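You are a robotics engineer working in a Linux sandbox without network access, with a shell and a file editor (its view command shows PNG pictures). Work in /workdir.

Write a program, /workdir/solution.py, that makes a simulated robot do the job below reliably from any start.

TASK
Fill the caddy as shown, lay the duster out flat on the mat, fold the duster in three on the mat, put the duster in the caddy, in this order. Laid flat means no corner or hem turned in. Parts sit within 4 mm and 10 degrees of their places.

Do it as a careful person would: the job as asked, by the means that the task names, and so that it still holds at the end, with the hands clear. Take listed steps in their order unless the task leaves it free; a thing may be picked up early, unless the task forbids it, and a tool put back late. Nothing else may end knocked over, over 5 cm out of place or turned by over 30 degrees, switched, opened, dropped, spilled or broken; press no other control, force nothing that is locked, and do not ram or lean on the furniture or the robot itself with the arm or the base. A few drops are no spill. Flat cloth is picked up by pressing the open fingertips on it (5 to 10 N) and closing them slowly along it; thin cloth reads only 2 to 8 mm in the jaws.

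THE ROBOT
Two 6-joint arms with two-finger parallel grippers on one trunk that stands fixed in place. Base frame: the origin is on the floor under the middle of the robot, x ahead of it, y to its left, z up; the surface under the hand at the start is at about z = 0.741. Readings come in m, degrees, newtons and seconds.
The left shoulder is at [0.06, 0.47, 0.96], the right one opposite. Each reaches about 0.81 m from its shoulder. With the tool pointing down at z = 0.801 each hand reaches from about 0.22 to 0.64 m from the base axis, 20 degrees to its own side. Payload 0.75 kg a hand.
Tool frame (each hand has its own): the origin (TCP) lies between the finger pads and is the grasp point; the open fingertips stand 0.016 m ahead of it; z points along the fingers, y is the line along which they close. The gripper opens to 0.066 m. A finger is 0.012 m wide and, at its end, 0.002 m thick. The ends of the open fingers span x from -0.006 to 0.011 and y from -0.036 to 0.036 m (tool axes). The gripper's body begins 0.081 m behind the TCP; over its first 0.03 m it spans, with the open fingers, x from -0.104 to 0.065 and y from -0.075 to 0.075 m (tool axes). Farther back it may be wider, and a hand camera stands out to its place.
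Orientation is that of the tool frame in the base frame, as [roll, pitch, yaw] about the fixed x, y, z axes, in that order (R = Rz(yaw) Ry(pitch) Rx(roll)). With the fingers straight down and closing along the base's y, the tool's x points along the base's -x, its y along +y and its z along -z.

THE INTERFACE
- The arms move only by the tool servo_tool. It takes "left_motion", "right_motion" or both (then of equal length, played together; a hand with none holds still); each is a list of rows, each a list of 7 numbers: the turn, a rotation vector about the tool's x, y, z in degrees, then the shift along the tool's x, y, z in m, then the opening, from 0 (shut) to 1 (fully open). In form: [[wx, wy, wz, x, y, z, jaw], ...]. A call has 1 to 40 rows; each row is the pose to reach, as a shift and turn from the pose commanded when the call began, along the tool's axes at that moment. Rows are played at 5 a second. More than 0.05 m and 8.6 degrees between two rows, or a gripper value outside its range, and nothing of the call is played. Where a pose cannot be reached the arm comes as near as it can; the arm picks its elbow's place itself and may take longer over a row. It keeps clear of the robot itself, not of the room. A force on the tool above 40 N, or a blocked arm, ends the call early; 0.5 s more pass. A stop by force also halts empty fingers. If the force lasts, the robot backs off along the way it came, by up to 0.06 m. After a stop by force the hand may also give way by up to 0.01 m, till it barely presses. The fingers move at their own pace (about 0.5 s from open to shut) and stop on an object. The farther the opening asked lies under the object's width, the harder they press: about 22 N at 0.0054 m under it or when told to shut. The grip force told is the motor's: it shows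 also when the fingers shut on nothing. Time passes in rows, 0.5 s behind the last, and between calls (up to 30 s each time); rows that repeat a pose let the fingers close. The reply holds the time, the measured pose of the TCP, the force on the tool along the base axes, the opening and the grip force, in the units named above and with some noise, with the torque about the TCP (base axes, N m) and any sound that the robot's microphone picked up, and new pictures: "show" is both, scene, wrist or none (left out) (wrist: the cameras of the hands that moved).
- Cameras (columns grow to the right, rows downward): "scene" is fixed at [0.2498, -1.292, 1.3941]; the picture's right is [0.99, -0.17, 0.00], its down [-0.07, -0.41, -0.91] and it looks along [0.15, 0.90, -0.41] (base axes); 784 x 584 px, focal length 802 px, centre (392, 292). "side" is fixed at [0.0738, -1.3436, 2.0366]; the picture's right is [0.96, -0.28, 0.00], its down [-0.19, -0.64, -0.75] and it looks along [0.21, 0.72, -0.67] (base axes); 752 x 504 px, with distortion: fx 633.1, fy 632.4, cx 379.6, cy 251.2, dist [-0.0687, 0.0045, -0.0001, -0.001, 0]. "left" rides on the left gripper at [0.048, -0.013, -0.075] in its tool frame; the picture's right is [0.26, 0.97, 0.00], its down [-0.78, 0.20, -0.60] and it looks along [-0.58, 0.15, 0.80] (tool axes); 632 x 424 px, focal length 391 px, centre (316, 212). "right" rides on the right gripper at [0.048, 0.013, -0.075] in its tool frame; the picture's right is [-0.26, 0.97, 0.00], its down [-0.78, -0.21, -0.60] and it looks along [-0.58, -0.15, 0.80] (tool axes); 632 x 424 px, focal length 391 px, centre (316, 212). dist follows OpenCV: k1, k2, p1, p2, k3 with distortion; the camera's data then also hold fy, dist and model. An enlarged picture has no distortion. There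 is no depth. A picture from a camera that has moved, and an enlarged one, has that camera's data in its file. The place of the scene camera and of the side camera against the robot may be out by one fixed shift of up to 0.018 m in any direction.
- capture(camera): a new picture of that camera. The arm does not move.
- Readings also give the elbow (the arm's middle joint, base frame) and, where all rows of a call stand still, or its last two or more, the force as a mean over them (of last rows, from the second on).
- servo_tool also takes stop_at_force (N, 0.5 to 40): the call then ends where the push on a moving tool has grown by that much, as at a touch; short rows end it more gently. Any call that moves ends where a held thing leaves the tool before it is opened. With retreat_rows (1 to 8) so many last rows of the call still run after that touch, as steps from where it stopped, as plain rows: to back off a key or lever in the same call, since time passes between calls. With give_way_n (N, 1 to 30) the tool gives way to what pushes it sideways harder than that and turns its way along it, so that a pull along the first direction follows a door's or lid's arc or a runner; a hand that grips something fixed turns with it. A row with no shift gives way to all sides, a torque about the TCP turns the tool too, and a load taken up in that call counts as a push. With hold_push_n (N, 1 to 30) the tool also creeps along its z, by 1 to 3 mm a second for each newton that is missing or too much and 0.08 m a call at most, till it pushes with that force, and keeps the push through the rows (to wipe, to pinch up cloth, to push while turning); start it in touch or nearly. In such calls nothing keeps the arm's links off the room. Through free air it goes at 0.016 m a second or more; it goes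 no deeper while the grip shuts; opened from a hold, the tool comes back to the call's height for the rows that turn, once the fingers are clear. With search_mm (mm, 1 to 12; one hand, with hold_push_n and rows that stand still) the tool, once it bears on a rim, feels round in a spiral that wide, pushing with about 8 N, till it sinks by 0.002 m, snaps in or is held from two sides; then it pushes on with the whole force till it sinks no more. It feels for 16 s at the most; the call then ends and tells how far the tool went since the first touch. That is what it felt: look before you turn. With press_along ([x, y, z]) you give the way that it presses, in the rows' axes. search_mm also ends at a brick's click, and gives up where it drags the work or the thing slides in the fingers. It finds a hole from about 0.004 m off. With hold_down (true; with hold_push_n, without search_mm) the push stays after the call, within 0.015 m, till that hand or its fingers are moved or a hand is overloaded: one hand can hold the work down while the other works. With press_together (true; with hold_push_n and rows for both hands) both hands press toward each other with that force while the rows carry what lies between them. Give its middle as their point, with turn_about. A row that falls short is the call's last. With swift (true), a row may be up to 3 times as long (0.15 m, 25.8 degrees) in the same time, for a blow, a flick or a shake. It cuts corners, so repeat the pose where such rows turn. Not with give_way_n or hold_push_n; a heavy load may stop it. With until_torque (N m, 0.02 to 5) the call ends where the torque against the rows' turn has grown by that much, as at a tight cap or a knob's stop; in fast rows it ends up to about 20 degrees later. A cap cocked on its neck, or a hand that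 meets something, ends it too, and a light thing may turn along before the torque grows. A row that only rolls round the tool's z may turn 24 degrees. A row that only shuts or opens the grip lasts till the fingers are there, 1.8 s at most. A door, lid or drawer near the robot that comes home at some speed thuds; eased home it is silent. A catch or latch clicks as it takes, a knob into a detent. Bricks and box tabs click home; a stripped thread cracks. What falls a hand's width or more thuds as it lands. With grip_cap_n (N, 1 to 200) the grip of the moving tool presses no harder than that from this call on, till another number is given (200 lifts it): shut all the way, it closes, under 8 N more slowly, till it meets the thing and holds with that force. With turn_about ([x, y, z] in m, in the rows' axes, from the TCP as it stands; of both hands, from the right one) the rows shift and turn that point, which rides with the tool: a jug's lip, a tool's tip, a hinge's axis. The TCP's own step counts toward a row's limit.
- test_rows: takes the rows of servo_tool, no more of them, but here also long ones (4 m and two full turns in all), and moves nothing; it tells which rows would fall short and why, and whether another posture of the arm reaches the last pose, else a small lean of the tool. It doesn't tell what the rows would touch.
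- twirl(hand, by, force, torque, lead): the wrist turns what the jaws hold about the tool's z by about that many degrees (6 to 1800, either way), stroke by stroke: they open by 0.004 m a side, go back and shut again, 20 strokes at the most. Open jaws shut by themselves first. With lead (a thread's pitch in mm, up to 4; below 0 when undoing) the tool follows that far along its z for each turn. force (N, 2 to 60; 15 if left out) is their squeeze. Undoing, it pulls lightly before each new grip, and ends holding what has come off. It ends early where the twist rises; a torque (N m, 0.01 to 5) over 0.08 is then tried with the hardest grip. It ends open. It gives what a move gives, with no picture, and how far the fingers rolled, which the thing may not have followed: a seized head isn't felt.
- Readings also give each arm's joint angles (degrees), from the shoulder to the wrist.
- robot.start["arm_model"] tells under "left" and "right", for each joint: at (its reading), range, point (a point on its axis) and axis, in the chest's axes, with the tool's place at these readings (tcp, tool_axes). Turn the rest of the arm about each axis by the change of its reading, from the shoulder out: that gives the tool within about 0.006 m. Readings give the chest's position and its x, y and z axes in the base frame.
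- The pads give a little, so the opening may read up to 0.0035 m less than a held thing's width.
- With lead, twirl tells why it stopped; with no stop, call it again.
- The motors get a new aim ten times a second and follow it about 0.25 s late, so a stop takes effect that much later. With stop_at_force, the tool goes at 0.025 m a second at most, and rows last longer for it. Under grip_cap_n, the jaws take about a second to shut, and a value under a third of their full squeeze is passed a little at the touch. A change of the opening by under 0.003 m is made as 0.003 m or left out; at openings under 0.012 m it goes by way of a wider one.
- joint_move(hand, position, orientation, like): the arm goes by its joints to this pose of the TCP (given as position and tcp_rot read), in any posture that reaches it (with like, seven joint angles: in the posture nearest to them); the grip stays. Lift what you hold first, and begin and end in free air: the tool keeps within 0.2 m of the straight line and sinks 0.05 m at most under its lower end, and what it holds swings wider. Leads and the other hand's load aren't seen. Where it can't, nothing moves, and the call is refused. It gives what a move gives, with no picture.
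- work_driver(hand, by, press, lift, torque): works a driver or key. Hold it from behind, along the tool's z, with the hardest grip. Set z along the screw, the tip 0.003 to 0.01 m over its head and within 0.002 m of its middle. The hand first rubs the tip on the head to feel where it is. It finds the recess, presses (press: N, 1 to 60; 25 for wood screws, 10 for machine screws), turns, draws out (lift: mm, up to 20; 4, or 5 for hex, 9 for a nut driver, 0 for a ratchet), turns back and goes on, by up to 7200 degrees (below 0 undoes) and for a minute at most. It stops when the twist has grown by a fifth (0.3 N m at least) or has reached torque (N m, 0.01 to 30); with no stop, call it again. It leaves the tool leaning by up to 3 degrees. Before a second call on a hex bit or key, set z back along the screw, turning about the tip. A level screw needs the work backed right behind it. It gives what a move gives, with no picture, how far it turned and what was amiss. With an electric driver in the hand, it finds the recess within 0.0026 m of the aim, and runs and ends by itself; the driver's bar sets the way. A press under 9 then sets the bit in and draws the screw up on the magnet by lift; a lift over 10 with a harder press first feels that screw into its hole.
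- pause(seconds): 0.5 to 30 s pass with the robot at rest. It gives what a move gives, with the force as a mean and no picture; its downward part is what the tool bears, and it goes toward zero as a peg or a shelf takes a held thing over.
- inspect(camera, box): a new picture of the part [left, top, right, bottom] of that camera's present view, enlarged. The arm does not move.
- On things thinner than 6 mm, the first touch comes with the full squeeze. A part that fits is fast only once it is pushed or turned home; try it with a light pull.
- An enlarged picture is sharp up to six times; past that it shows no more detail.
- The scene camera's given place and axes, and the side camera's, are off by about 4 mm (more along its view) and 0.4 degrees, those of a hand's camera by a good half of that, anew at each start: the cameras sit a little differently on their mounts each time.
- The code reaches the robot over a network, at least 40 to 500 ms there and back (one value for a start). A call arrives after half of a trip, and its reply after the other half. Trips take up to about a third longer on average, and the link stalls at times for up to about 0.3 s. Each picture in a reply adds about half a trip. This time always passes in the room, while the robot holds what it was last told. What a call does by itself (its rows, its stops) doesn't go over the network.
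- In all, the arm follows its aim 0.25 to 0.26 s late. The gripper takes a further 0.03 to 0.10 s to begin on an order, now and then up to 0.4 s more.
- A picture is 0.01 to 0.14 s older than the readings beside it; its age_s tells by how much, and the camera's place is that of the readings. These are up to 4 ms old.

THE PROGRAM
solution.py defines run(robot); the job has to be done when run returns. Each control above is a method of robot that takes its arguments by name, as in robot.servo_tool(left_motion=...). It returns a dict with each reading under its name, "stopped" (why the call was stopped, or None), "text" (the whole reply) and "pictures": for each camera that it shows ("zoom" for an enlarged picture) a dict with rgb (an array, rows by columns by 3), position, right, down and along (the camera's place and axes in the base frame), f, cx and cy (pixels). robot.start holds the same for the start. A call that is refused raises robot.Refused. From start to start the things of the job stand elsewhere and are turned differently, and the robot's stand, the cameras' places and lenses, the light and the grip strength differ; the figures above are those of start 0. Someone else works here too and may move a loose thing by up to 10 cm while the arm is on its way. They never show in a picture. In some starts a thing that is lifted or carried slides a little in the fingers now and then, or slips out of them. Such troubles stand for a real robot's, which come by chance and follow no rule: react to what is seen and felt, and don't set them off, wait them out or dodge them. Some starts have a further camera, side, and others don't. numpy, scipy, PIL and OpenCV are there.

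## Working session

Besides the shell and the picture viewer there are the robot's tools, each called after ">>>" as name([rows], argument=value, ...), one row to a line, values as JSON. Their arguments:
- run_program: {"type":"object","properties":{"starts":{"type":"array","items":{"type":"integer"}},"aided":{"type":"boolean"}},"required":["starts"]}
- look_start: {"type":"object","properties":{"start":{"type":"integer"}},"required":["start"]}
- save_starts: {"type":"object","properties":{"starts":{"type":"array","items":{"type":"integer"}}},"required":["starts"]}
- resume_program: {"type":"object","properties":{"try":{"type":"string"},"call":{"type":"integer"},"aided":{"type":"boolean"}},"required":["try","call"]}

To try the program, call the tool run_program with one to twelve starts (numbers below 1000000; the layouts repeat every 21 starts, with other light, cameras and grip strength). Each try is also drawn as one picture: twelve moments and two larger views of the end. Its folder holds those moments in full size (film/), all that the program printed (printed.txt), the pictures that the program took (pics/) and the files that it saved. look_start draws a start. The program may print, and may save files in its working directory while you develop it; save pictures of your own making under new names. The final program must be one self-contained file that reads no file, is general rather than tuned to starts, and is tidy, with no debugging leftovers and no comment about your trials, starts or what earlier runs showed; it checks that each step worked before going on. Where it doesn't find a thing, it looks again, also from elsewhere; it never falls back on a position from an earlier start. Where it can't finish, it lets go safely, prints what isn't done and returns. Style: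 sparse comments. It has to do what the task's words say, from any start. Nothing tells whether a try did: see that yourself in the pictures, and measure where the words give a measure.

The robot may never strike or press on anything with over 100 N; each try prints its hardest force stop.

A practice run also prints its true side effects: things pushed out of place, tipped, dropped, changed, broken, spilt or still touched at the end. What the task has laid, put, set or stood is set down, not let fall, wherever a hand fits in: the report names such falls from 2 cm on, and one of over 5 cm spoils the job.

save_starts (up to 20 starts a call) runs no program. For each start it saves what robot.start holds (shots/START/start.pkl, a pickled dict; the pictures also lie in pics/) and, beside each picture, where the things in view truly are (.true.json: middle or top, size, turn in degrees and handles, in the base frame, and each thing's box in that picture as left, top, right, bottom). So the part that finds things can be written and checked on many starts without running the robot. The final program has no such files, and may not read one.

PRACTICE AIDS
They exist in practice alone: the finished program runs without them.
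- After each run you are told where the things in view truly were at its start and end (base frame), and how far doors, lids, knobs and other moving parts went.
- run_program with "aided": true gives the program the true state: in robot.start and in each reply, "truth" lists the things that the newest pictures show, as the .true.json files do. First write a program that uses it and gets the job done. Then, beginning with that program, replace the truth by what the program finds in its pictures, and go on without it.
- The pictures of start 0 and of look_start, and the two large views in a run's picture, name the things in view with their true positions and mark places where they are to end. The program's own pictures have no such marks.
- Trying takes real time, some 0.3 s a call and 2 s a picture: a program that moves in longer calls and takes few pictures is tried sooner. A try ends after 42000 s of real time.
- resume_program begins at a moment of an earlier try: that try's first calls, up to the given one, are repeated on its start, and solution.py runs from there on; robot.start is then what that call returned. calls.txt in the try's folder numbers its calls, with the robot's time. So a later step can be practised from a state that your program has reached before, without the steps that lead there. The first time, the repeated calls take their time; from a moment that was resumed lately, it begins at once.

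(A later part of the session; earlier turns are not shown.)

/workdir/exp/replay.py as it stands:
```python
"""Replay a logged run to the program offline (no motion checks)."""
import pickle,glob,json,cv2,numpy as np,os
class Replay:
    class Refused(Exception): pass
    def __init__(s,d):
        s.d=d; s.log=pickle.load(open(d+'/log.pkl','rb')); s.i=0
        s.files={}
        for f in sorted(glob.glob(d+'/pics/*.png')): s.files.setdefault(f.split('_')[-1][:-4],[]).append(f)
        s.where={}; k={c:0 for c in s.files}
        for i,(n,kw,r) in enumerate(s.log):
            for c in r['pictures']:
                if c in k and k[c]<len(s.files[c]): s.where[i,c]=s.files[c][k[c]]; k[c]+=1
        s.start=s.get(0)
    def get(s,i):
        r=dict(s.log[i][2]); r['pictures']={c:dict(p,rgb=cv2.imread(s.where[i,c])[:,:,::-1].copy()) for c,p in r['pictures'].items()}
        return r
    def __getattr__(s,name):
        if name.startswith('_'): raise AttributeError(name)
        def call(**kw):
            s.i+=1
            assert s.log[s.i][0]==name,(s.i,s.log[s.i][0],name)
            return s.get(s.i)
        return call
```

>>> run_program(starts=[140,141,142,143,144,145,146,147,148,149,150,151], aided=true)

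```text
start 140: the program ran to its end; ended at 1348 s after 720 calls; force stops 13, the hardest at 64 N; side effects: none; picture: runs/022_start140/film.png
truly, at the start (base frame, m): caddy middle [0.474, -0.299, 0.755], turned -87.0 degrees; beeswax tin middle [0.358, 0.489, 0.757], turned 173.0 degrees; cork rubbing block middle [0.342, 0.376, 0.758], turned 51.0 degrees; pale filler stick middle [0.287, 0.411, 0.765], turned 59.0 degrees; dark filler stick middle [0.409, 0.349, 0.765], turned 46.0 degrees; small oil bottle middle [0.467, 0.378, 0.782], turned 31.0 degrees; duster middle [0.58, 0.361, 0.742], its own corners [[0.425, 0.493, 0.741], [0.446, 0.22, 0.745], [0.727, 0.233, 0.744], [0.705, 0.508, 0.741]], 100% lying open; mat top [0.49, 0.065, 0.743], turned -90.0 degrees; caddy top [0.476, -0.331, 0.746], turned -87.0 degrees
truly, at the end (base frame, m): caddy middle [0.478, -0.312, 0.755], turned -82.0 degrees; beeswax tin middle [0.349, -0.261, 0.771], turned 59.0 degrees; cork rubbing block middle [0.418, -0.253, 0.772], turned -82.0 degrees; pale filler stick middle [0.473, -0.244, 0.779], turned -37.0 degrees; dark filler stick middle [0.522, -0.237, 0.779], turned -44.0 degrees; small oil bottle middle [0.586, -0.228, 0.795], turned -65.0 degrees; duster middle [0.444, 0.047, 0.754], its own corners [[0.309, 0.165, 0.752], [0.44, 0.073, 0.748], [0.449, -0.042, 0.752], [0.508, 0.107, 0.77]], 44% lying open; caddy top [0.482, -0.344, 0.746], turned -82.0 degrees; forked post middle [0.38, -0.511, 0.75], turned 0.0 degrees; model leg middle [0.36, -0.617, 0.768], turned -93.0 degrees; model slat middle [0.548, -0.45, 0.745], turned 0.0 degrees; crest rail middle [0.548, -0.506, 0.747], turned 0.0 degrees; model leg middle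 [0.368, -0.683, 0.768], turned -88.0 degrees; cherry plank middle [0.548, -0.56, 0.752], turned 0.0 degrees; dark plank middle [0.548, -0.603, 0.752], turned 0.0 degrees
the duster's corner could not be picked up
the duster's corner could not be picked up
the hands would meet
the duster's corner could not be picked up
the duster's corner could not be picked up
the duster could not be brought further; not done: lay the duster flat, fold the duster, put the duster in the caddy

start 141: the program ran to its end; ended at 474 s after 345 calls; force stops 0; side effects: none; picture: runs/022_start141/film.png
truly, at the start (base frame, m): caddy middle [0.523, -0.412, 0.755], turned -88.0 degrees; beeswax tin middle [0.315, 0.243, 0.757], turned 66.0 degrees; cork rubbing block middle [0.401, 0.4, 0.758], turned 92.0 degrees; pale filler stick middle [0.412, 0.272, 0.765], turned 22.0 degrees; dark filler stick middle [0.291, 0.318, 0.765], turned -12.0 degrees; small oil bottle middle [0.352, 0.32, 0.781], turned -61.0 degrees; duster middle [0.584, 0.328, 0.752], its own corners [[0.463, 0.431, 0.741], [0.512, 0.21, 0.746], [0.683, 0.261, 0.742], [0.676, 0.43, 0.742]], 51% lying open; mat top [0.49, -0.035, 0.743], turned -90.0 degrees; caddy top [0.524, -0.444, 0.746], turned -88.0 degrees
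truly, at the end (base frame, m): caddy middle [0.517, -0.417, 0.755], turned -87.0 degrees; beeswax tin middle [0.392, -0.356, 0.771], turned -8.0 degrees; cork rubbing block middle [0.46, -0.352, 0.772], turned -87.0 degrees; pale filler stick middle [0.517, -0.349, 0.779], turned -64.0 degrees; dark filler stick middle [0.567, -0.346, 0.779], turned -95.0 degrees; small oil bottle middle [0.63, -0.341, 0.795], turned -150.0 degrees; duster middle [0.513, -0.46, 0.752], its own corners [[0.624, -0.397, 0.758], [0.391, -0.414, 0.759], [0.384, -0.485, 0.747], [0.621, -0.496, 0.746]], 36% lying open; mat top [0.49, -0.035, 0.743], turned -90.0 degrees; caddy top [0.519, -0.449, 0.746], turned -87.0 degrees; forked post middle [0.38, -0.611, 0.75], turned 0.0 degrees; model slat middle [0.548, -0.55, 0.745], turned 0.0 degrees; crest rail middle [0.548, -0.606, 0.747], turned 0.0 degrees
done

start 142: the program ran to its end; ended at 414 s after 331 calls; force stops 0; side effects: none; picture: runs/022_start142/film.png
truly, at the start (base frame, m): caddy middle [0.535, -0.302, 0.755], turned -85.0 degrees; beeswax tin middle [0.497, 0.37, 0.757], turned 126.0 degrees; cork rubbing block middle [0.456, 0.465, 0.758], turned -60.0 degrees; pale filler stick middle [0.392, 0.466, 0.765], turned 135.0 degrees; dark filler stick middle [0.411, 0.355, 0.765], turned -60.0 degrees; small oil bottle middle [0.369, 0.41, 0.781], turned -8.0 degrees; duster middle [0.634, 0.428, 0.752], its own corners [[0.513, 0.531, 0.741], [0.562, 0.31, 0.746], [0.733, 0.361, 0.742], [0.726, 0.53, 0.742]], 51% lying open; mat top [0.54, 0.065, 0.743], turned -90.0 degrees; caddy top [0.538, -0.334, 0.746], turned -85.0 degrees
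truly, at the end (base frame, m): caddy middle [0.532, -0.307, 0.755], turned -85.0 degrees; beeswax tin middle [0.407, -0.249, 0.771], turned 35.0 degrees; cork rubbing block middle [0.475, -0.244, 0.772], turned -86.0 degrees; pale filler stick middle [0.531, -0.239, 0.779], turned 30.0 degrees; dark filler stick middle [0.581, -0.235, 0.779], turned -148.0 degrees; small oil bottle middle [0.645, -0.23, 0.795], turned -101.0 degrees; duster middle [0.535, -0.338, 0.753], its own corners [[0.671, -0.297, 0.754], [0.408, -0.303, 0.767], [0.405, -0.375, 0.747], [0.627, -0.37, 0.748]], 34% lying open; mat top [0.54, 0.065, 0.743], turned -90.0 degrees; caddy top [0.535, -0.339, 0.746], turned -85.0 degrees; forked post middle [0.43, -0.511, 0.75], turned 0.0 degrees; model leg middle [0.41, -0.617, 0.768], turned -93.0 degrees; model slat middle [0.598, -0.45, 0.745], turned 0.0 degrees; model leg middle [0.418, -0.683, 0.768], turned -88.0 degrees; crest rail middle [0.598, -0.506, 0.747], turned 0.0 degrees; cherry plank middle [0.598, -0.56, 0.752], turned 0.0 degrees
done

start 143: the program ran to its end; ended at 570 s after 356 calls; force stops 0; side effects: none; picture: runs/022_start143/film.png
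truly, at the start (base frame, m): caddy middle [0.494, -0.401, 0.755], turned -89.0 degrees; beeswax tin middle [0.312, 0.356, 0.757], turned 91.0 degrees; cork rubbing block middle [0.38, 0.299, 0.758], turned -93.0 degrees; pale filler stick middle [0.296, 0.048, 0.765], turned 66.0 degrees; dark filler stick middle [0.388, 0.412, 0.765], turned -123.0 degrees; small oil bottle middle [0.438, 0.292, 0.781], turned 58.0 degrees; duster middle [0.589, 0.278, 0.742], its own corners [[0.438, 0.409, 0.741], [0.449, 0.142, 0.744], [0.726, 0.147, 0.754], [0.716, 0.425, 0.741]], 100% lying open; mat top [0.49, -0.035, 0.743], turned -90.0 degrees; caddy top [0.495, -0.433, 0.746], turned -89.0 degrees
truly, at the end (base frame, m): caddy middle [0.483, -0.407, 0.755], turned -87.0 degrees; beeswax tin middle [0.359, -0.344, 0.771], turned 2.0 degrees; cork rubbing block middle [0.427, -0.342, 0.772], turned 93.0 degrees; pale filler stick middle [0.484, -0.339, 0.779], turned 5.0 degrees; dark filler stick middle [0.533, -0.336, 0.779], turned 138.0 degrees; small oil bottle middle [0.598, -0.333, 0.795], turned -25.0 degrees; duster middle [0.49, -0.432, 0.753], its own corners [[0.619, -0.377, 0.764], [0.351, -0.408, 0.77], [0.433, -0.469, 0.747], [0.607, -0.396, 0.747]], 39% lying open; mat top [0.49, -0.035, 0.743], turned -90.0 degrees; caddy top [0.484, -0.439, 0.746], turned -87.0 degrees; forked post middle [0.38, -0.611, 0.75], turned 0.0 degrees; model slat middle [0.548, -0.55, 0.745], turned 0.0 degrees; model leg middle [0.36, -0.717, 0.768], turned -93.0 degrees; crest rail middle [0.548, -0.606, 0.747], turned 0.0 degrees
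the beeswax tin is not in the hand
done

start 144: the program ran to its end; ended at 496 s after 345 calls; force stops 0; side effects: none; picture: runs/022_start144/film.png
truly, at the start (base frame, m): caddy middle [0.507, -0.416, 0.755], turned -91.0 degrees; beeswax tin middle [0.449, 0.296, 0.757], turned 118.0 degrees; cork rubbing block middle [0.337, 0.372, 0.758], turned -78.0 degrees; pale filler stick middle [0.37, 0.242, 0.765], turned -157.0 degrees; dark filler stick middle [0.363, 0.296, 0.765], turned -167.0 degrees; small oil bottle middle [0.31, 0.281, 0.781], turned -166.0 degrees; duster middle [0.592, 0.274, 0.743], its own corners [[0.444, 0.41, 0.742], [0.444, 0.143, 0.744], [0.724, 0.134, 0.749], [0.726, 0.415, 0.748]], 98% lying open; mat top [0.49, -0.035, 0.743], turned -90.0 degrees; caddy top [0.507, -0.448, 0.746], turned -91.0 degrees
truly, at the end (base frame, m): caddy middle [0.502, -0.422, 0.755], turned -90.0 degrees; beeswax tin middle [0.382, -0.354, 0.771], turned 26.0 degrees; cork rubbing block middle [0.45, -0.354, 0.772], turned 90.0 degrees; pale filler stick middle [0.506, -0.354, 0.779], turned 118.0 degrees; dark filler stick middle [0.556, -0.353, 0.779], turned 101.0 degrees; small oil bottle middle [0.621, -0.353, 0.795], turned 100.0 degrees; duster middle [0.495, -0.462, 0.75], its own corners [[0.387, -0.411, 0.777], [0.372, -0.481, 0.747], [0.622, -0.501, 0.747], [0.624, -0.431, 0.751]], 37% lying open; mat top [0.49, -0.035, 0.743], turned -90.0 degrees; caddy top [0.502, -0.454, 0.746], turned -90.0 degrees; forked post middle [0.38, -0.611, 0.75], turned 0.0 degrees; model slat middle [0.548, -0.55, 0.745], turned 0.0 degrees; model leg middle [0.36, -0.717, 0.768], turned -93.0 degrees; crest rail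 middle [0.548, -0.606, 0.747], turned 0.0 degrees
done

start 145: the program ran to its end; ended at 460 s after 330 calls; force stops 0; side effects: none; picture: runs/022_start145/film.png
truly, at the start (base frame, m): caddy middle [0.525, -0.418, 0.755], turned -90.0 degrees; beeswax tin middle [0.372, 0.385, 0.757], turned 88.0 degrees; cork rubbing block middle [0.409, 0.317, 0.758], turned 162.0 degrees; pale filler stick middle [0.292, 0.088, 0.765], turned -67.0 degrees; dark filler stick middle [0.307, 0.228, 0.765], turned 31.0 degrees; small oil bottle middle [0.351, 0.305, 0.781], turned 4.0 degrees; duster middle [0.579, 0.309, 0.741], its own corners [[0.44, 0.455, 0.74], [0.43, 0.176, 0.744], [0.714, 0.167, 0.741], [0.718, 0.447, 0.741]], 100% lying open; mat top [0.49, -0.035, 0.743], turned -90.0 degrees; caddy top [0.525, -0.45, 0.746], turned -90.0 degrees
truly, at the end (base frame, m): caddy middle [0.52, -0.426, 0.755], turned -89.0 degrees; beeswax tin middle [0.399, -0.359, 0.771], turned -13.0 degrees; cork rubbing block middle [0.467, -0.358, 0.772], turned 90.0 degrees; pale filler stick middle [0.523, -0.357, 0.779], turned -135.0 degrees; dark filler stick middle [0.573, -0.357, 0.779], turned -42.0 degrees; small oil bottle middle [0.637, -0.356, 0.795], turned -80.0 degrees; duster middle [0.508, -0.451, 0.752], its own corners [[0.656, -0.41, 0.762], [0.384, -0.409, 0.757], [0.395, -0.481, 0.747], [0.61, -0.426, 0.747]], 39% lying open; mat top [0.49, -0.035, 0.743], turned -90.0 degrees; caddy top [0.52, -0.458, 0.746], turned -89.0 degrees; forked post middle [0.38, -0.611, 0.75], turned 0.0 degrees; model slat middle [0.548, -0.55, 0.745], turned 0.0 degrees; model leg middle [0.36, -0.717, 0.768], turned -93.0 degrees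; crest rail middle [0.548, -0.606, 0.747], turned 0.0 degrees
done

start 146: the program ran to its end; ended at 1231 s after 648 calls; force stops 0; side effects: none; picture: runs/022_start146/film.png
truly, at the start (base frame, m): caddy middle [0.496, -0.414, 0.755], turned -91.0 degrees; beeswax tin middle [0.309, 0.28, 0.757], turned -20.0 degrees; cork rubbing block middle [0.439, 0.361, 0.759], turned -8.0 degrees; pale filler stick middle [0.359, 0.349, 0.765], turned 167.0 degrees; dark filler stick middle [0.442, 0.309, 0.766], turned -122.0 degrees; small oil bottle middle [0.406, 0.236, 0.781], turned -40.0 degrees; duster middle [0.575, 0.289, 0.741], its own corners [[0.43, 0.431, 0.741], [0.43, 0.157, 0.744], [0.712, 0.149, 0.741], [0.712, 0.429, 0.741]], 100% lying open; mat top [0.49, -0.035, 0.743], turned -90.0 degrees; caddy top [0.496, -0.446, 0.746], turned -91.0 degrees
truly, at the end (base frame, m): caddy middle [0.492, -0.42, 0.755], turned -90.0 degrees; beeswax tin middle [0.372, -0.353, 0.771], turned -114.0 degrees; cork rubbing block middle [0.44, -0.352, 0.772], turned -91.0 degrees; pale filler stick middle [0.497, -0.352, 0.779], turned 72.0 degrees; dark filler stick middle [0.546, -0.352, 0.779], turned 173.0 degrees; small oil bottle middle [0.611, -0.352, 0.795], turned -122.0 degrees; duster middle [0.391, -0.08, 0.753], its own corners [[0.44, 0.039, 0.747], [0.34, -0.156, 0.751], [0.426, -0.071, 0.771], [0.481, -0.047, 0.75]], 31% lying open; mat top [0.49, -0.035, 0.743], turned -90.0 degrees; caddy top [0.492, -0.452, 0.746], turned -90.0 degrees; forked post middle [0.38, -0.611, 0.75], turned 0.0 degrees; model slat middle [0.548, -0.55, 0.745], turned 0.0 degrees; model leg middle [0.36, -0.717, 0.768], turned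 -93.0 degrees; crest rail middle [0.548, -0.606, 0.747], turned 0.0 degrees
the beeswax tin is not where it was
the duster's corner could not be picked up
the duster's corner could not be picked up
the hands would meet
the duster's corner is not where it was
the duster's corner is not where it was
the duster's corner is not where it was
the duster's corner is not where it was
the duster's corner is not where it was
the duster is not where it was
the duster could not be brought further; not done: lay the duster flat, fold the duster, put the duster in the caddy

start 147: the program ran to its end; ended at 852 s after 576 calls; force stops 0; side effects: none; picture: runs/022_start147/film.png
truly, at the start (base frame, m): caddy middle [0.471, -0.412, 0.755], turned -93.0 degrees; beeswax tin middle [0.324, 0.375, 0.757], turned -14.0 degrees; cork rubbing block middle [0.424, 0.381, 0.758], turned 55.0 degrees; pale filler stick middle [0.43, 0.326, 0.765], turned -123.0 degrees; dark filler stick middle [0.293, 0.109, 0.765], turned 13.0 degrees; small oil bottle middle [0.322, 0.284, 0.781], turned -58.0 degrees; duster middle [0.59, 0.303, 0.742], its own corners [[0.45, 0.453, 0.74], [0.44, 0.173, 0.744], [0.722, 0.158, 0.741], [0.733, 0.436, 0.743]], 100% lying open; mat top [0.49, -0.035, 0.743], turned -90.0 degrees; caddy top [0.469, -0.444, 0.746], turned -93.0 degrees
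truly, at the end (base frame, m): caddy middle [0.464, -0.42, 0.755], turned -93.0 degrees; beeswax tin middle [0.347, -0.347, 0.771], turned -115.0 degrees; cork rubbing block middle [0.414, -0.35, 0.772], turned -93.0 degrees; pale filler stick middle [0.471, -0.353, 0.779], turned 168.0 degrees; dark filler stick middle [0.521, -0.354, 0.779], turned -49.0 degrees; small oil bottle middle [0.585, -0.357, 0.795], turned -142.0 degrees; duster middle [0.43, 0.051, 0.755], its own corners [[0.435, 0.024, 0.744], [0.302, 0.167, 0.754], [0.425, 0.035, 0.748], [0.553, -0.039, 0.744]], 41% lying open; mat top [0.49, -0.035, 0.743], turned -90.0 degrees; caddy top [0.462, -0.452, 0.746], turned -93.0 degrees; forked post middle [0.38, -0.611, 0.75], turned 0.0 degrees; model slat middle [0.548, -0.55, 0.745], turned 0.0 degrees; crest rail middle [0.548, -0.606, 0.747], turned 0.0 degrees
the duster's corner could not be picked up
the duster's corner could not be picked up
the duster is out of the right hand's reach
the duster is out of the right hand's reach
the duster is out of the right hand's reach
the duster's corner is not where it was
the hands would meet
the duster's corner is not where it was
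the duster's corner is not where it was
the duster's corner is not where it was
the duster's corner is not where it was
the duster's corner is not where it was
the duster could not be brought further; not done: lay the duster flat, fold the duster, put the duster in the caddy

start 148: the program ran to its end; ended at 460 s after 355 calls; force stops 0; side effects: none; picture: runs/022_start148/film.png
truly, at the start (base frame, m): caddy middle [0.428, -0.366, 0.755], turned -91.0 degrees; beeswax tin middle [0.372, 0.317, 0.757], turned -152.0 degrees; cork rubbing block middle [0.358, 0.399, 0.758], turned 89.0 degrees; pale filler stick middle [0.317, 0.439, 0.765], turned 110.0 degrees; dark filler stick middle [0.273, 0.319, 0.765], turned -7.0 degrees; small oil bottle middle [0.281, 0.382, 0.781], turned -141.0 degrees; duster middle [0.534, 0.378, 0.752], its own corners [[0.413, 0.481, 0.741], [0.462, 0.261, 0.746], [0.633, 0.311, 0.742], [0.626, 0.48, 0.742]], 51% lying open; mat top [0.44, 0.015, 0.743], turned -90.0 degrees; caddy top [0.428, -0.398, 0.746], turned -91.0 degrees
truly, at the end (base frame, m): caddy middle [0.424, -0.377, 0.755], turned -89.0 degrees; beeswax tin middle [0.304, -0.31, 0.771], turned 113.0 degrees; cork rubbing block middle [0.371, -0.309, 0.772], turned -90.0 degrees; pale filler stick middle [0.427, -0.308, 0.779], turned -7.0 degrees; dark filler stick middle [0.477, -0.308, 0.779], turned -96.0 degrees; small oil bottle middle [0.541, -0.307, 0.795], turned 122.0 degrees; duster middle [0.468, -0.391, 0.762], its own corners [[0.476, -0.376, 0.747], [0.528, -0.431, 0.778], [0.301, -0.443, 0.748], [0.54, -0.455, 0.765]], 31% lying open; mat top [0.44, 0.015, 0.743], turned -90.0 degrees; caddy top [0.425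, -0.409, 0.746], turned -89.0 degrees; forked post middle [0.33, -0.561, 0.75], turned 0.0 degrees; model slat middle [0.498, -0.5, 0.745], turned 0.0 degrees; crest rail middle [0.498, -0.556, 0.747], turned 0.0 degrees; model leg middle [0.31, -0.667, 0.768], turned -93.0 degrees; cherry plank middle [0.498, -0.61, 0.752], turned 0.0 degrees; dark plank middle [0.498, -0.653, 0.752], turned 0.0 degrees; model leg middle [0.318, -0.733, 0.768], turned -88.0 degrees
the cork block is not where it was
done

start 149: the program ran to its end; ended at 489 s after 344 calls; force stops 0; side effects: none; picture: runs/022_start149/film.png
truly, at the start (base frame, m): caddy middle [0.432, -0.354, 0.755], turned -91.0 degrees; beeswax tin middle [0.294, 0.369, 0.757], turned -100.0 degrees; cork rubbing block middle [0.305, 0.453, 0.758], turned -177.0 degrees; pale filler stick middle [0.378, 0.319, 0.765], turned 72.0 degrees; dark filler stick middle [0.311, 0.298, 0.765], turned 113.0 degrees; small oil bottle middle [0.363, 0.408, 0.781], turned 61.0 degrees; duster middle [0.534, 0.378, 0.752], its own corners [[0.413, 0.481, 0.741], [0.462, 0.261, 0.746], [0.633, 0.311, 0.742], [0.626, 0.48, 0.742]], 51% lying open; mat top [0.44, 0.015, 0.743], turned -90.0 degrees; caddy top [0.431, -0.386, 0.746], turned -91.0 degrees
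truly, at the end (base frame, m): caddy middle [0.423, -0.363, 0.755], turned -90.0 degrees; beeswax tin middle [0.302, -0.295, 0.771], turned 161.0 degrees; cork rubbing block middle [0.37, -0.295, 0.772], turned 89.0 degrees; pale filler stick middle [0.427, -0.295, 0.779], turned -25.0 degrees; dark filler stick middle [0.477, -0.295, 0.779], turned 27.0 degrees; small oil bottle middle [0.541, -0.295, 0.795], turned -46.0 degrees; duster middle [0.423, -0.39, 0.752], its own corners [[0.562, -0.349, 0.747], [0.302, -0.355, 0.768], [0.295, -0.426, 0.747], [0.512, -0.427, 0.747]], 36% lying open; mat top [0.44, 0.015, 0.743], turned -90.0 degrees; caddy top [0.423, -0.395, 0.746], turned -90.0 degrees; forked post middle [0.33, -0.561, 0.75], turned 0.0 degrees; model slat middle [0.498, -0.5, 0.745], turned 0.0 degrees; model leg middle [0.31, -0.667, 0.768], turned -93.0 degrees; crest rail middle [0.498, -0.556, 0.747], turned 0.0 degrees; cherry plank middle [0.498, -0.61, 0.752], turned 0.0 degrees; model leg middle [0.318, -0.733, 0.768], turned -88.0 degrees; dark plank middle [0.498, -0.653, 0.752], turned 0.0 degrees
done

start 150: the program ran to its end; ended at 432 s after 335 calls; force stops 0; side effects: none; picture: runs/022_start150/film.png
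truly, at the start (base frame, m): caddy middle [0.426, -0.35, 0.755], turned -87.0 degrees; beeswax tin middle [0.327, 0.357, 0.757], turned -75.0 degrees; cork rubbing block middle [0.395, 0.435, 0.758], turned 137.0 degrees; pale filler stick middle [0.427, 0.337, 0.765], turned 91.0 degrees; dark filler stick middle [0.429, 0.278, 0.765], turned -4.0 degrees; small oil bottle middle [0.274, 0.291, 0.781], turned 145.0 degrees; duster middle [0.534, 0.378, 0.752], its own corners [[0.413, 0.481, 0.741], [0.462, 0.261, 0.746], [0.633, 0.311, 0.742], [0.626, 0.48, 0.742]], 51% lying open; mat top [0.44, 0.015, 0.743], turned -90.0 degrees; caddy top [0.427, -0.382, 0.746], turned -87.0 degrees
truly, at the end (base frame, m): caddy middle [0.418, -0.36, 0.755], turned -86.0 degrees; beeswax tin middle [0.293, -0.302, 0.771], turned -168.0 degrees; cork rubbing block middle [0.362, -0.295, 0.772], turned 93.0 degrees; pale filler stick middle [0.418, -0.291, 0.779], turned -5.0 degrees; dark filler stick middle [0.467, -0.288, 0.779], turned -93.0 degrees; small oil bottle middle [0.532, -0.283, 0.795], turned 68.0 degrees; duster middle [0.419, -0.388, 0.752], its own corners [[0.556, -0.353, 0.782], [0.287, -0.366, 0.761], [0.313, -0.463, 0.75], [0.514, -0.322, 0.747]], 36% lying open; mat top [0.44, 0.015, 0.743], turned -90.0 degrees; caddy top [0.421, -0.392, 0.746], turned -86.0 degrees; forked post middle [0.33, -0.561, 0.75], turned 0.0 degrees; model slat middle [0.498, -0.5, 0.745], turned 0.0 degrees; crest rail middle [0.498, -0.556, 0.747], turned 0.0 degrees; model leg middle [0.31, -0.667, 0.768], turned -93.0 degrees; cherry plank middle [0.498, -0.61, 0.752], turned 0.0 degrees; dark plank middle [0.498, -0.653, 0.752], turned 0.0 degrees
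done

start 151: the program ran to its end; ended at 1230 s after 673 calls; force stops 0; side effects: none; picture: runs/022_start151/film.png
truly, at the start (base frame, m): caddy middle [0.515, -0.253, 0.755], turned -85.0 degrees; beeswax tin middle [0.365, 0.569, 0.757], turned -173.0 degrees; cork rubbing block middle [0.443, 0.508, 0.759], turned -127.0 degrees; pale filler stick middle [0.425, 0.432, 0.765], turned 39.0 degrees; dark filler stick middle [0.289, 0.3, 0.765], turned -56.0 degrees; small oil bottle middle [0.354, 0.451, 0.781], turned 31.0 degrees; duster middle [0.579, 0.453, 0.741], its own corners [[0.43, 0.59, 0.741], [0.438, 0.312, 0.744], [0.721, 0.32, 0.741], [0.71, 0.599, 0.741]], 100% lying open; mat top [0.49, 0.115, 0.743], turned -90.0 degrees; caddy top [0.518, -0.285, 0.746], turned -85.0 degrees
truly, at the end (base frame, m): caddy middle [0.51, -0.263, 0.755], turned -83.0 degrees; beeswax tin middle [0.383, -0.21, 0.771], turned 56.0 degrees; cork rubbing block middle [0.45, -0.202, 0.772], turned 97.0 degrees; pale filler stick middle [0.506, -0.195, 0.779], turned -69.0 degrees; dark filler stick middle [0.556, -0.189, 0.779], turned -128.0 degrees; small oil bottle middle [0.619, -0.181, 0.795], turned -74.0 degrees; duster middle [0.378, 0.055, 0.748], its own corners [[0.44, 0.12, 0.747], [0.33, -0.09, 0.744], [0.508, -0.012, 0.756], [0.398, 0.202, 0.746]], 55% lying open; mat top [0.49, 0.115, 0.743], turned -90.0 degrees; caddy top [0.514, -0.295, 0.746], turned -83.0 degrees; forked post middle [0.38, -0.461, 0.75], turned 0.0 degrees; model leg middle [0.36, -0.567, 0.768], turned -93.0 degrees; model slat middle [0.548, -0.4, 0.745], turned 0.0 degrees; model leg middle [0.368, -0.633, 0.768], turned -88.0 degrees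; crest rail middle [0.548, -0.456, 0.747], turned 0.0 degrees; cherry plank middle [0.548, -0.51, 0.752], turned 0.0 degrees; dark plank middle [0.548, -0.553, 0.752], turned 0.0 degrees
the cork block is not where it was
the duster's corner could not be picked up
the duster's corner could not be picked up
the hands would meet
the hands would meet
the hands would meet
the hands would meet
the hands would meet
the duster could not be brought further; not done: lay the duster flat, fold the duster, put the duster in the caddy
```

```bash
cd /workdir && cat exp/cl.py && cat exp/pics.py && for s in 140; do echo == $s; grep -n -E "see|corner|pinch|carried \[|MISHAP|duster" runs/022_start$s/notes.txt | cut -c1-220 | head -70; done
```

```text
"""Compact cloth log: cl.py run"""
import glob,re,ast,sys
for d in sorted(glob.glob(f'runs/{sys.argv[1]}_*')):
    out=[]
    for l in open(d+'/notes.txt'):
        n=l[1:l.find(' ')]; l=l[l.find(']')+2:].strip()
        m=re.match(r'(\w*) ?duster (\[\[.*\]\]) ([\d.]+) ([\d.]+)',l)
        if m:
            if m[1]: continue
            c=ast.literal_eval(m[2]); c.sort(key=lambda p:p[0]); nn=sorted(c[:2],key=lambda p:-p[1])
            out.append('T%s z%d,%d x%d,%d'%(m[3],*[round((p[2]-.743)*1e3) for p in nn],*[round(p[0]*1e3) for p in nn]))
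        elif l.startswith('see'): out.append(f'\n  [{n}] see'+l.split()[1]+' '+re.search(r'\[(.*?)\]',l)[1])
        elif l.startswith('skim'): out.append('sk%s'%l.split(']')[0].split()[-1])
        elif l.startswith('pinch'): out.append('p'+''.join('+' if float(g)>0.0005 else '0' for g in re.findall(r'\(([\d.e-]+),',l)))
        elif l.startswith(('SKIM','MISHAP','FAULT','CRASH','FAILED','tray','STOPPED','SHORT')): out.append(l[:90])
        elif l.startswith('checkpoint f'): out.append(l[11:].upper())
    print(d[5:],' '.join(out))
"""pics.py out cols width crop(l,t,r,b|-) run:callidx[:cam] ..."""
import sys; sys.path.insert(0,'/workdir/exp')
from replay import *; from tools import montage
R={}; ims=[]; lab=[]
for a in sys.argv[5:]:
    run,idx=a.split(':'); r=R.get(run) or R.setdefault(run,Replay('runs/'+run.replace('_','_start')))
    for i in idx.split(','):
        f=[v for k,v in r.where.items() if k[0]==int(i)][0]; im=cv2.imread(f)
        if sys.argv[4]!='-': l,t,rr,b=map(int,sys.argv[4].split(',')); im=im[t:b,l:rr]
        ims.append(im); lab.append(f'{run}:{i}')
montage(ims,sys.argv[1],int(sys.argv[2]),int(sys.argv[3]),lab)
== 140
121:[260 t=406] see 0.961 1.0 [0.2848 0.2844] [([0.449, 0.217]), ([0.727, 0.231]), ([0.701, 0.499]), ([0.428, 0.487])]
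122:[260 t=406]  duster [[0.425, 0.493, 0.741], [0.446, 0.22, 0.745], [0.727, 0.233, 0.744], [0.705, 0.508, 0.741]] 1.0 0.748
123:[262 t=410] corner [0.4488 0.2173] 46 False [1. 2.] 47 False
124:[266 t=423] pinch [(0.0015, 27.1)]
125:[267 t=426] carried [(0.0015, ([-12., 18., 5.]))]
128:[274 t=437] see 0.981 1.0 [0.293 0.2855] [([0.394, -0.137]), ([0.642, -0.039]), ([0.539, 0.215]), ([0.277, 0.117])]
129:[274 t=437]  duster [[0.277, 0.119, 0.741], [0.386, -0.13, 0.76], [0.644, -0.037, 0.744], [0.539, 0.22, 0.744]] 1.0 0.76
130:[276 t=442] corner [0.2769 0.1173] -22 False [6. 1.] -24 False
131:[277 t=442] corner [0.3938 -0.1366] 74 False [-1. 2.] 71 False
132:[281 t=450] pinch [(0.0, 15.8), (0.0017, 26.6)]
133:[284 t=453] corner [0.2829 0.1178] -24 False [-9. -15.] -23 False
134:[289 t=462] pinch [(0.0, 21.2)]
135:[292 t=465] corner [0.2743 0.1028] -23 False [-5. -7.] -21 False
136:[297 t=474] pinch [(0.0, 20.9)]
137:[298 t=475] MISHAP the duster's corner could not be picked up
138:[299 t=476] carried [(0.0017, ([0., 2., -5.]))]
141:[303 t=481] see 0.965 1.0 [0.2842 0.2832] [([0.382, -0.154]), ([0.618, -0.033]), ([0.494, 0.214]), ([0.254, 0.087])]
142:[303 t=481]  duster [[0.252, 0.086, 0.731], [0.376, -0.144, 0.762], [0.621, -0.03, 0.744], [0.494, 0.219, 0.744]] 1.0 0.762
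143:[305 t=486] corner [0.2542 0.0869] -14 False [3. 2.] -15 False
144:[306 t=486] corner [0.3821 -0.1544] 75 False [2. 8.] 74 False
145:[310 t=495] pinch [(0.0, 21.1), (0.0017, 26.7)]
146:[313 t=498] corner [0.2575 0.0884] -15 False [-1. -8.] -19 False
147:[319 t=508] pinch [(0.0, 19.6)]
148:[322 t=511] corner [0.2562 0.0804] -19 False [13. 9.] -24 True
149:[326 t=519] pinch [(0.0, 16.9)]
150:[327 t=520] MISHAP the duster's corner could not be picked up
151:[328 t=521] carried [(0.0017, ([5., 3., -5.]))]
154:[332 t=526] see 0.915 1.0 [0.2826 0.2749] [([0.38 , -0.156]), ([0.589, -0.018]), ([0.439, 0.214])]
155:[332 t=526]  duster [[0.258, 0.054, 0.682], [0.369, -0.155, 0.762], [0.592, -0.016, 0.744], [0.438, 0.218, 0.744]] 0.96 0.762
156:[334 t=531] corner [0.3805 -0.1558] 88 False [-4. -2.] 84 False
157:[338 t=538] pinch [(0.0017, 20.4)]
158:[339 t=547] carried [(0.0017, ([10., 11., -6.]))]
161:[346 t=557] see 0.535 1.0 [0.343 0.1683] [([0.314, -0.164]), ([0.595, 0.04 ])]
162:[346 t=557]  duster [[0.45, -0.06, 0.744], [0.309, -0.163, 0.765], [0.434, -0.106, 0.744], [0.582, 0.063, 0.744]] 0.53 0.776
163:[348 t=562] corner [0.3135 -0.164 ] 40 True [16. -17.] 57 False
164:[353 t=581] pinch [(0.0017, 7.6)]
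165:[353 t=581] MISHAP the hands would meet
166:[354 t=582] carried [(0.0017, ([13., -30., -8.]))]
169:[359 t=589] see 0.545 1.0 [0.3583 0.1692] [([0.305, -0.182]), ([0.566, 0.067])]
170:[359 t=589]  duster [[0.445, -0.067, 0.744], [0.3, -0.174, 0.761], [0.427, -0.115, 0.744], [0.569, 0.071, 0.744]] 0.56 0.774
171:[361 t=594] corner [0.5665 0.0674] -131 False [3. 2.] -132 False
172:[367 t=609] pinch [(0.0, 6.9)]
173:[370 t=612] corner [0.5696 0.0698] -132 False [7. 2.] -135 False
174:[376 t=622] pinch [(0.0014, 26.0)]
175:[377 t=630] carried [(0.0014, ([4., -4., 3.]))]
178:[384 t=640] see 0.491 1.0 [0.3298 0.1576] [([0.545, -0.085]), ([0.318, 0.163])]
179:[384 t=640]  duster [[0.461, 0.088, 0.744], [0.5, -0.063, 0.744], [0.476, 0.028, 0.744], [0.314, 0.165, 0.755]] 0.5 0.782
180:[386 t=645] corner [0.5448 -0.0853] 131 False [-3. 4.] 128 False
181:[392 t=656] pinch [(0.0084, 21.8)]
182:[393 t=664] carried [(0.0024, ([5., 6., 2.]))]
185:[400 t=674] see 0.44 1.0 [0.2741 0.1685] [([0.3 , -0.152]), ([0.506, 0.044]), ([0.54 , 0.007])]
186:[400 t=674]  duster [[0.496, 0.006, 0.748], [0.295, -0.141, 0.746], [0.419, -0.102, 0.744], [0.466, 0.035, 0.774]] 0.44 0.774
187:[402 t=678] corner [0.5057 0.0437] -107 True [2. -9.] -107 True
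188:[403 t=678] corner [0.3 -0.1523] 8 False [-2. 6.] -1 False
189:[409 t=690] pinch [(0.0015, 27.1), (0.0022, 26.9)]
190:[410 t=694] carried [(0.0015, ([-25., 14., -8.])), (0.0022, ([-22., -13., -6.]))]
191:[411 t=699] carried [(0.0014, ([9., -9., -6.])), (0.0022, ([9., 10., -8.]))]
194:[418 t=710] see 0.408 1.0 [0.2315 0.2302] [([0.298, -0.099]), ([0.331, -0.123]), ([0.51 , -0.007]), ([0.369, 0.168]), ([0.32 , 0.111])]
195:[418 t=710]  duster [[0.511, -0.003, 0.747], [0.293, -0.098, 0.75], [0.484, 0.008, 0.746], [0.337, 0.101, 0.766]] 0.44 0.775
196:[420 t=714] corner [0.3692 0.1684] -93 True [-13. -10.] -85 True
197:[421 t=714] corner [0.2978 -0.099 ] 20 False [-0. -2.] 22 False
198:[426 t=725] pinch [(0.0015, 22.8), (0.0027, 26.8)]
199:[427 t=730] carried [(0.0015, ([-25., 13., -8.])), (0.0027, ([-22., -12., -7.]))]
200:[428 t=734] carried [(0.0015, ([12., -12., -8.])), (0.0027, ([9., 10., -7.]))]
203:[435 t=745] see 0.422 1.0 [0.2408 0.2352] [([0.318, -0.154]), ([0.518, -0.02 ]), ([0.325, 0.124])]
204:[435 t=745]  duster [[0.518, -0.018, 0.748], [0.307, -0.135, 0.759], [0.465, -0.009, 0.746], [0.32, 0.058, 0.77]] 0.45 0.77
205:[437 t=750] corner [0.5183 -0.02 ] 177 False [1. 0.] 179 False
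206:[442 t=759] pinch [(0.0015, 23.7)]
207:[443 t=767] carried [(0.0014, ([5., 3., 4.]))]
210:[450 t=777] see 0.349 1.0 [0.3506 0.1136] [([0.326, -0.17 ]), ([0.573, 0.082])]
```

View /workdir/runs/022_start146/film.png

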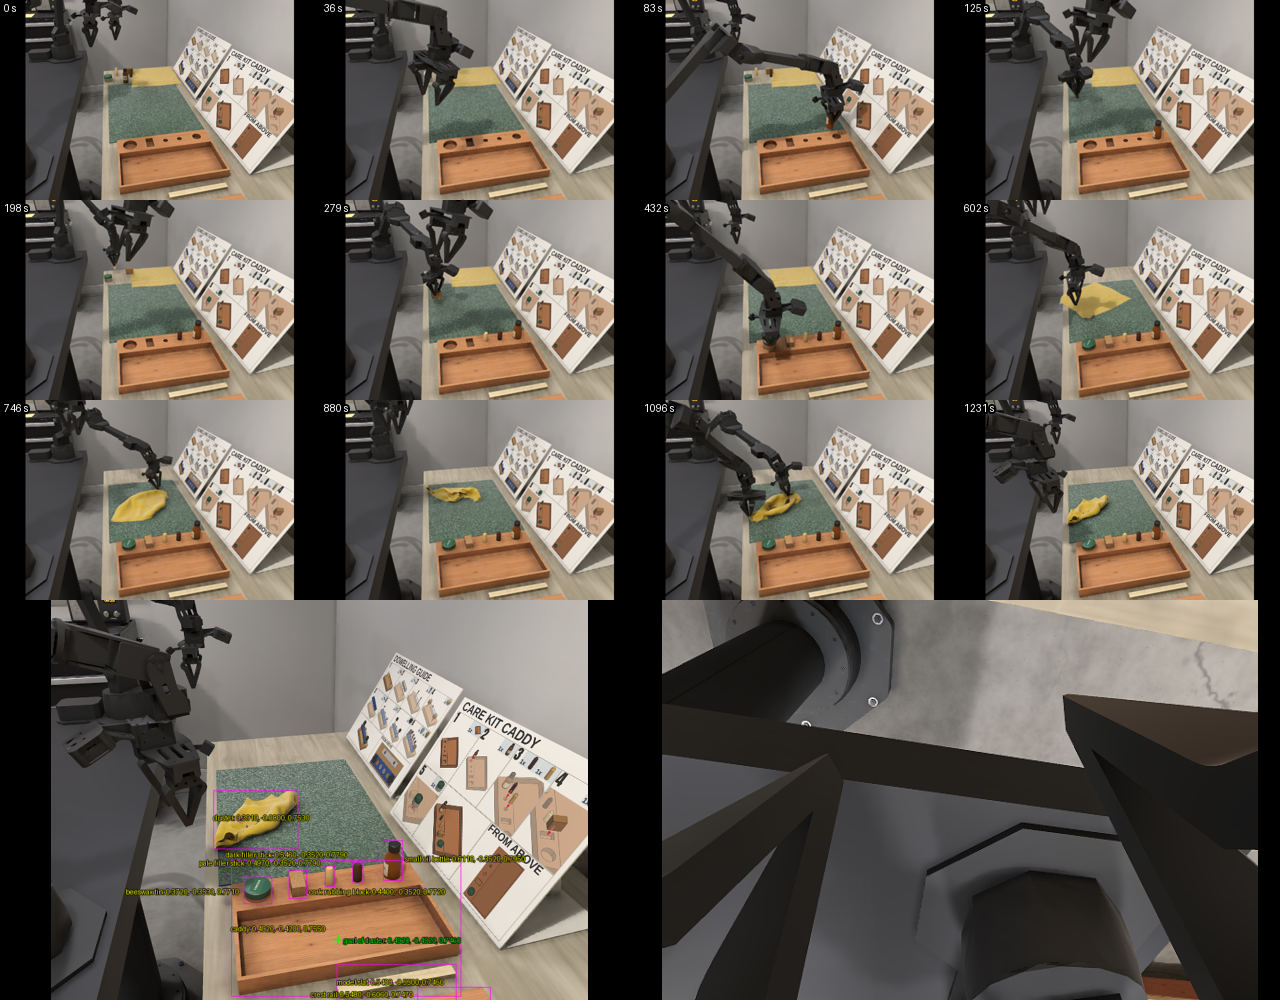

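```bash
cd /workdir && for s in 146 147 151; do echo == $s; grep -E "see|corner|pinch|MISHAP|duster" runs/022_start$s/notes.txt | cut -c1-170 | head -22; done
```

```text
== 146
[211 t=345] MISHAP the beeswax tin is not where it was
[282 t=462] see 0.976 0.93 [0.2898 0.282 ] [([0.43 , 0.161]), ([0.707, 0.154]), ([0.707, 0.429]), ([0.428, 0.43 ])]
[282 t=462]  duster [[0.43, 0.431, 0.741], [0.43, 0.157, 0.744], [0.712, 0.149, 0.741], [0.712, 0.429, 0.741]] 1.0 0.746
[284 t=466] corner [0.4302 0.1612] 41 False [-1. 1.] 41 False
[288 t=475] pinch [(0.0016, 25.1)]
[296 t=488] see 0.99 1.0 [0.2914 0.284 ] [([0.654, -0.021]), ([0.55 , 0.232]), ([0.29 , 0.129]), ([0.398, -0.116])]
[296 t=488]  duster [[0.291, 0.131, 0.743], [0.395, -0.121, 0.754], [0.657, -0.026, 0.744], [0.551, 0.233, 0.743]] 1.0 0.754
[298 t=494] corner [0.2904 0.1287] -20 False [1. 4.] -20 False
[299 t=494] corner [0.3981 -0.1161] 66 True [1. -4.] 68 False
[303 t=503] pinch [(0.0, 20.2), (0.0014, 33.1)]
[306 t=506] corner [0.2911 0.1327] -20 False [-9. -13.] -22 False
[310 t=514] pinch [(0.0, 26.0)]
[313 t=517] corner [0.2824 0.1194] -22 False [-9. -7.] -20 False
[319 t=528] pinch [(0.0, 23.6)]
[320 t=530] MISHAP the duster's corner could not be picked up
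[325 t=537] see 0.98 1.0 [0.291 0.284] [([0.635, -0.024]), ([0.517, 0.227]), ([0.266, 0.106]), ([0.392, -0.13 ])]
[325 t=537]  duster [[0.265, 0.105, 0.737], [0.388, -0.134, 0.759], [0.638, -0.027, 0.744], [0.519, 0.227, 0.744]] 1.0 0.759
[327 t=542] corner [0.2657 0.1063] -18 False [1. 3.] -18 False
[328 t=542] corner [0.392 -0.1301] 71 True [1. -4.] 73 False
[334 t=553] pinch [(0.0, 25.8), (0.0016, 32.9)]
[337 t=556] corner [0.2664 0.1093] -18 False [-10. -14.] -20 False
[343 t=572] pinch [(0.0, 25.9)]
== 147
[263 t=325] see 1.005 1.0 [0.3009 0.284 ] [([0.443, 0.172]), ([0.719, 0.158]), ([0.736, 0.43 ]), ([0.452, 0.447])]
[263 t=325]  duster [[0.45, 0.453, 0.74], [0.44, 0.173, 0.744], [0.722, 0.158, 0.741], [0.733, 0.436, 0.743]] 1.0 0.756
[265 t=328] corner [0.4434 0.1721] 40 False [1. -1.] 41 False
[270 t=336] pinch [(0.0012, 25.3)]
[278 t=347] see 0.993 1.0 [0.2914 0.2859] [([0.399, -0.115]), ([0.652, -0.014]), ([0.542, 0.239]), ([0.285, 0.135])]
[278 t=347]  duster [[0.281, 0.138, 0.743], [0.393, -0.113, 0.753], [0.652, -0.013, 0.744], [0.544, 0.245, 0.741]] 1.0 0.753
[280 t=351] corner [0.2848 0.135 ] -20 False [1. 3.] -21 False
[281 t=351] corner [0.3987 -0.1146] 68 False [-2. -1.] 68 False
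[285 t=358] pinch [(0.0, 26.0), (0.0013, 32.6)]
[288 t=360] corner [0.2854 0.1381] -21 False [-5. -8.] -22 False
[292 t=366] pinch [(0.0, 23.4)]
[295 t=368] corner [0.28 0.1303] -22 False [-9. -5.] -20 False
[300 t=375] pinch [(0.0, 24.2)]
[301 t=376] MISHAP the duster's corner could not be picked up
[306 t=382] see 1.001 0.97 [0.4438 0.3049] [([0.278, 0.048]), ([0.635, -0.006]), ([0.507, 0.241]), ([0.395, -0.114]), ([0.261, 0.119])]
[306 t=382]  duster [[0.258, 0.119, 0.737], [0.387, -0.115, 0.756], [0.635, -0.006, 0.744], [0.51, 0.245, 0.741]] 1.0 0.756
[308 t=386] corner [0.2607 0.1187] -5 True [1. 2.] -9 False
[309 t=386] corner [0.3947 -0.1142] 70 True [-1. -4.] 71 True
[313 t=393] pinch [(0.0, 26.0), (0.0016, 26.4)]
[316 t=395] corner [0.2621 0.1207] -9 False [-8. -13.] -16 False
[321 t=402] pinch [(0.0, 25.5)]
[324 t=404] corner [0.2541 0.1082] -16 False [3. 2.] -20 False
== 151
[178 t=265] MISHAP the cork block is not where it was
[271 t=403] see 0.969 0.91 [0.2868 0.2822] [([0.437, 0.309]), ([0.713, 0.319]), ([0.699, 0.592]), ([0.425, 0.58 ])]
[271 t=403]  duster [[0.426, 0.586, 0.741], [0.439, 0.31, 0.744], [0.721, 0.321, 0.741], [0.706, 0.601, 0.741]] 1.0 0.744
[273 t=406] corner [0.4367 0.3093] 46 False [0. 0.] 46 False
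[277 t=416] pinch [(0.0013, 30.1)]
[285 t=430] see 0.987 1.0 [0.2942 0.2867] [([0.646, 0.065]), ([0.513, 0.307]), ([0.267, 0.174]), ([0.408, -0.062])]
[285 t=430]  duster [[0.272, 0.176, 0.739], [0.408, -0.062, 0.754], [0.654, 0.069, 0.744], [0.515, 0.312, 0.744]] 1.0 0.754
[287 t=434] corner [0.2668 0.1743] -14 False [4. 3.] -16 False
[288 t=434] corner [0.4084 -0.0621] 75 True [-0. -2.] 77 False
[294 t=444] pinch [(0.0, 26.2), (0.0013, 26.6)]
[297 t=447] corner [0.2709 0.1774] -16 False [-7. -13.] -17 False
[302 t=456] pinch [(0.0, 18.1)]
[305 t=458] corner [0.2636 0.1647] -17 False [-7. -4.] -16 False
[311 t=481] pinch [(0.0, 11.7)]
[312 t=482] MISHAP the duster's corner could not be picked up
[317 t=489] see 0.968 1.0 [0.2873 0.2857] [([0.249, 0.142]), ([0.625, 0.068]), ([0.476, 0.303]), ([0.398, -0.066])]
[317 t=489]  duster [[0.251, 0.149, 0.732], [0.4, -0.066, 0.758], [0.631, 0.071, 0.744], [0.478, 0.307, 0.744]] 1.0 0.758
[319 t=493] corner [0.2495 0.1417] 2 False [-1. 12.] -5 False
[320 t=493] corner [0.3977 -0.066 ] 77 True [2. -4.] 78 True
[327 t=505] pinch [(0.0, 25.4), (0.0017, 31.2)]
[330 t=508] corner [0.2486 0.1538] -5 False [-1. -8.] -11 False
[337 t=518] pinch [(0.0, 23.8)]
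```

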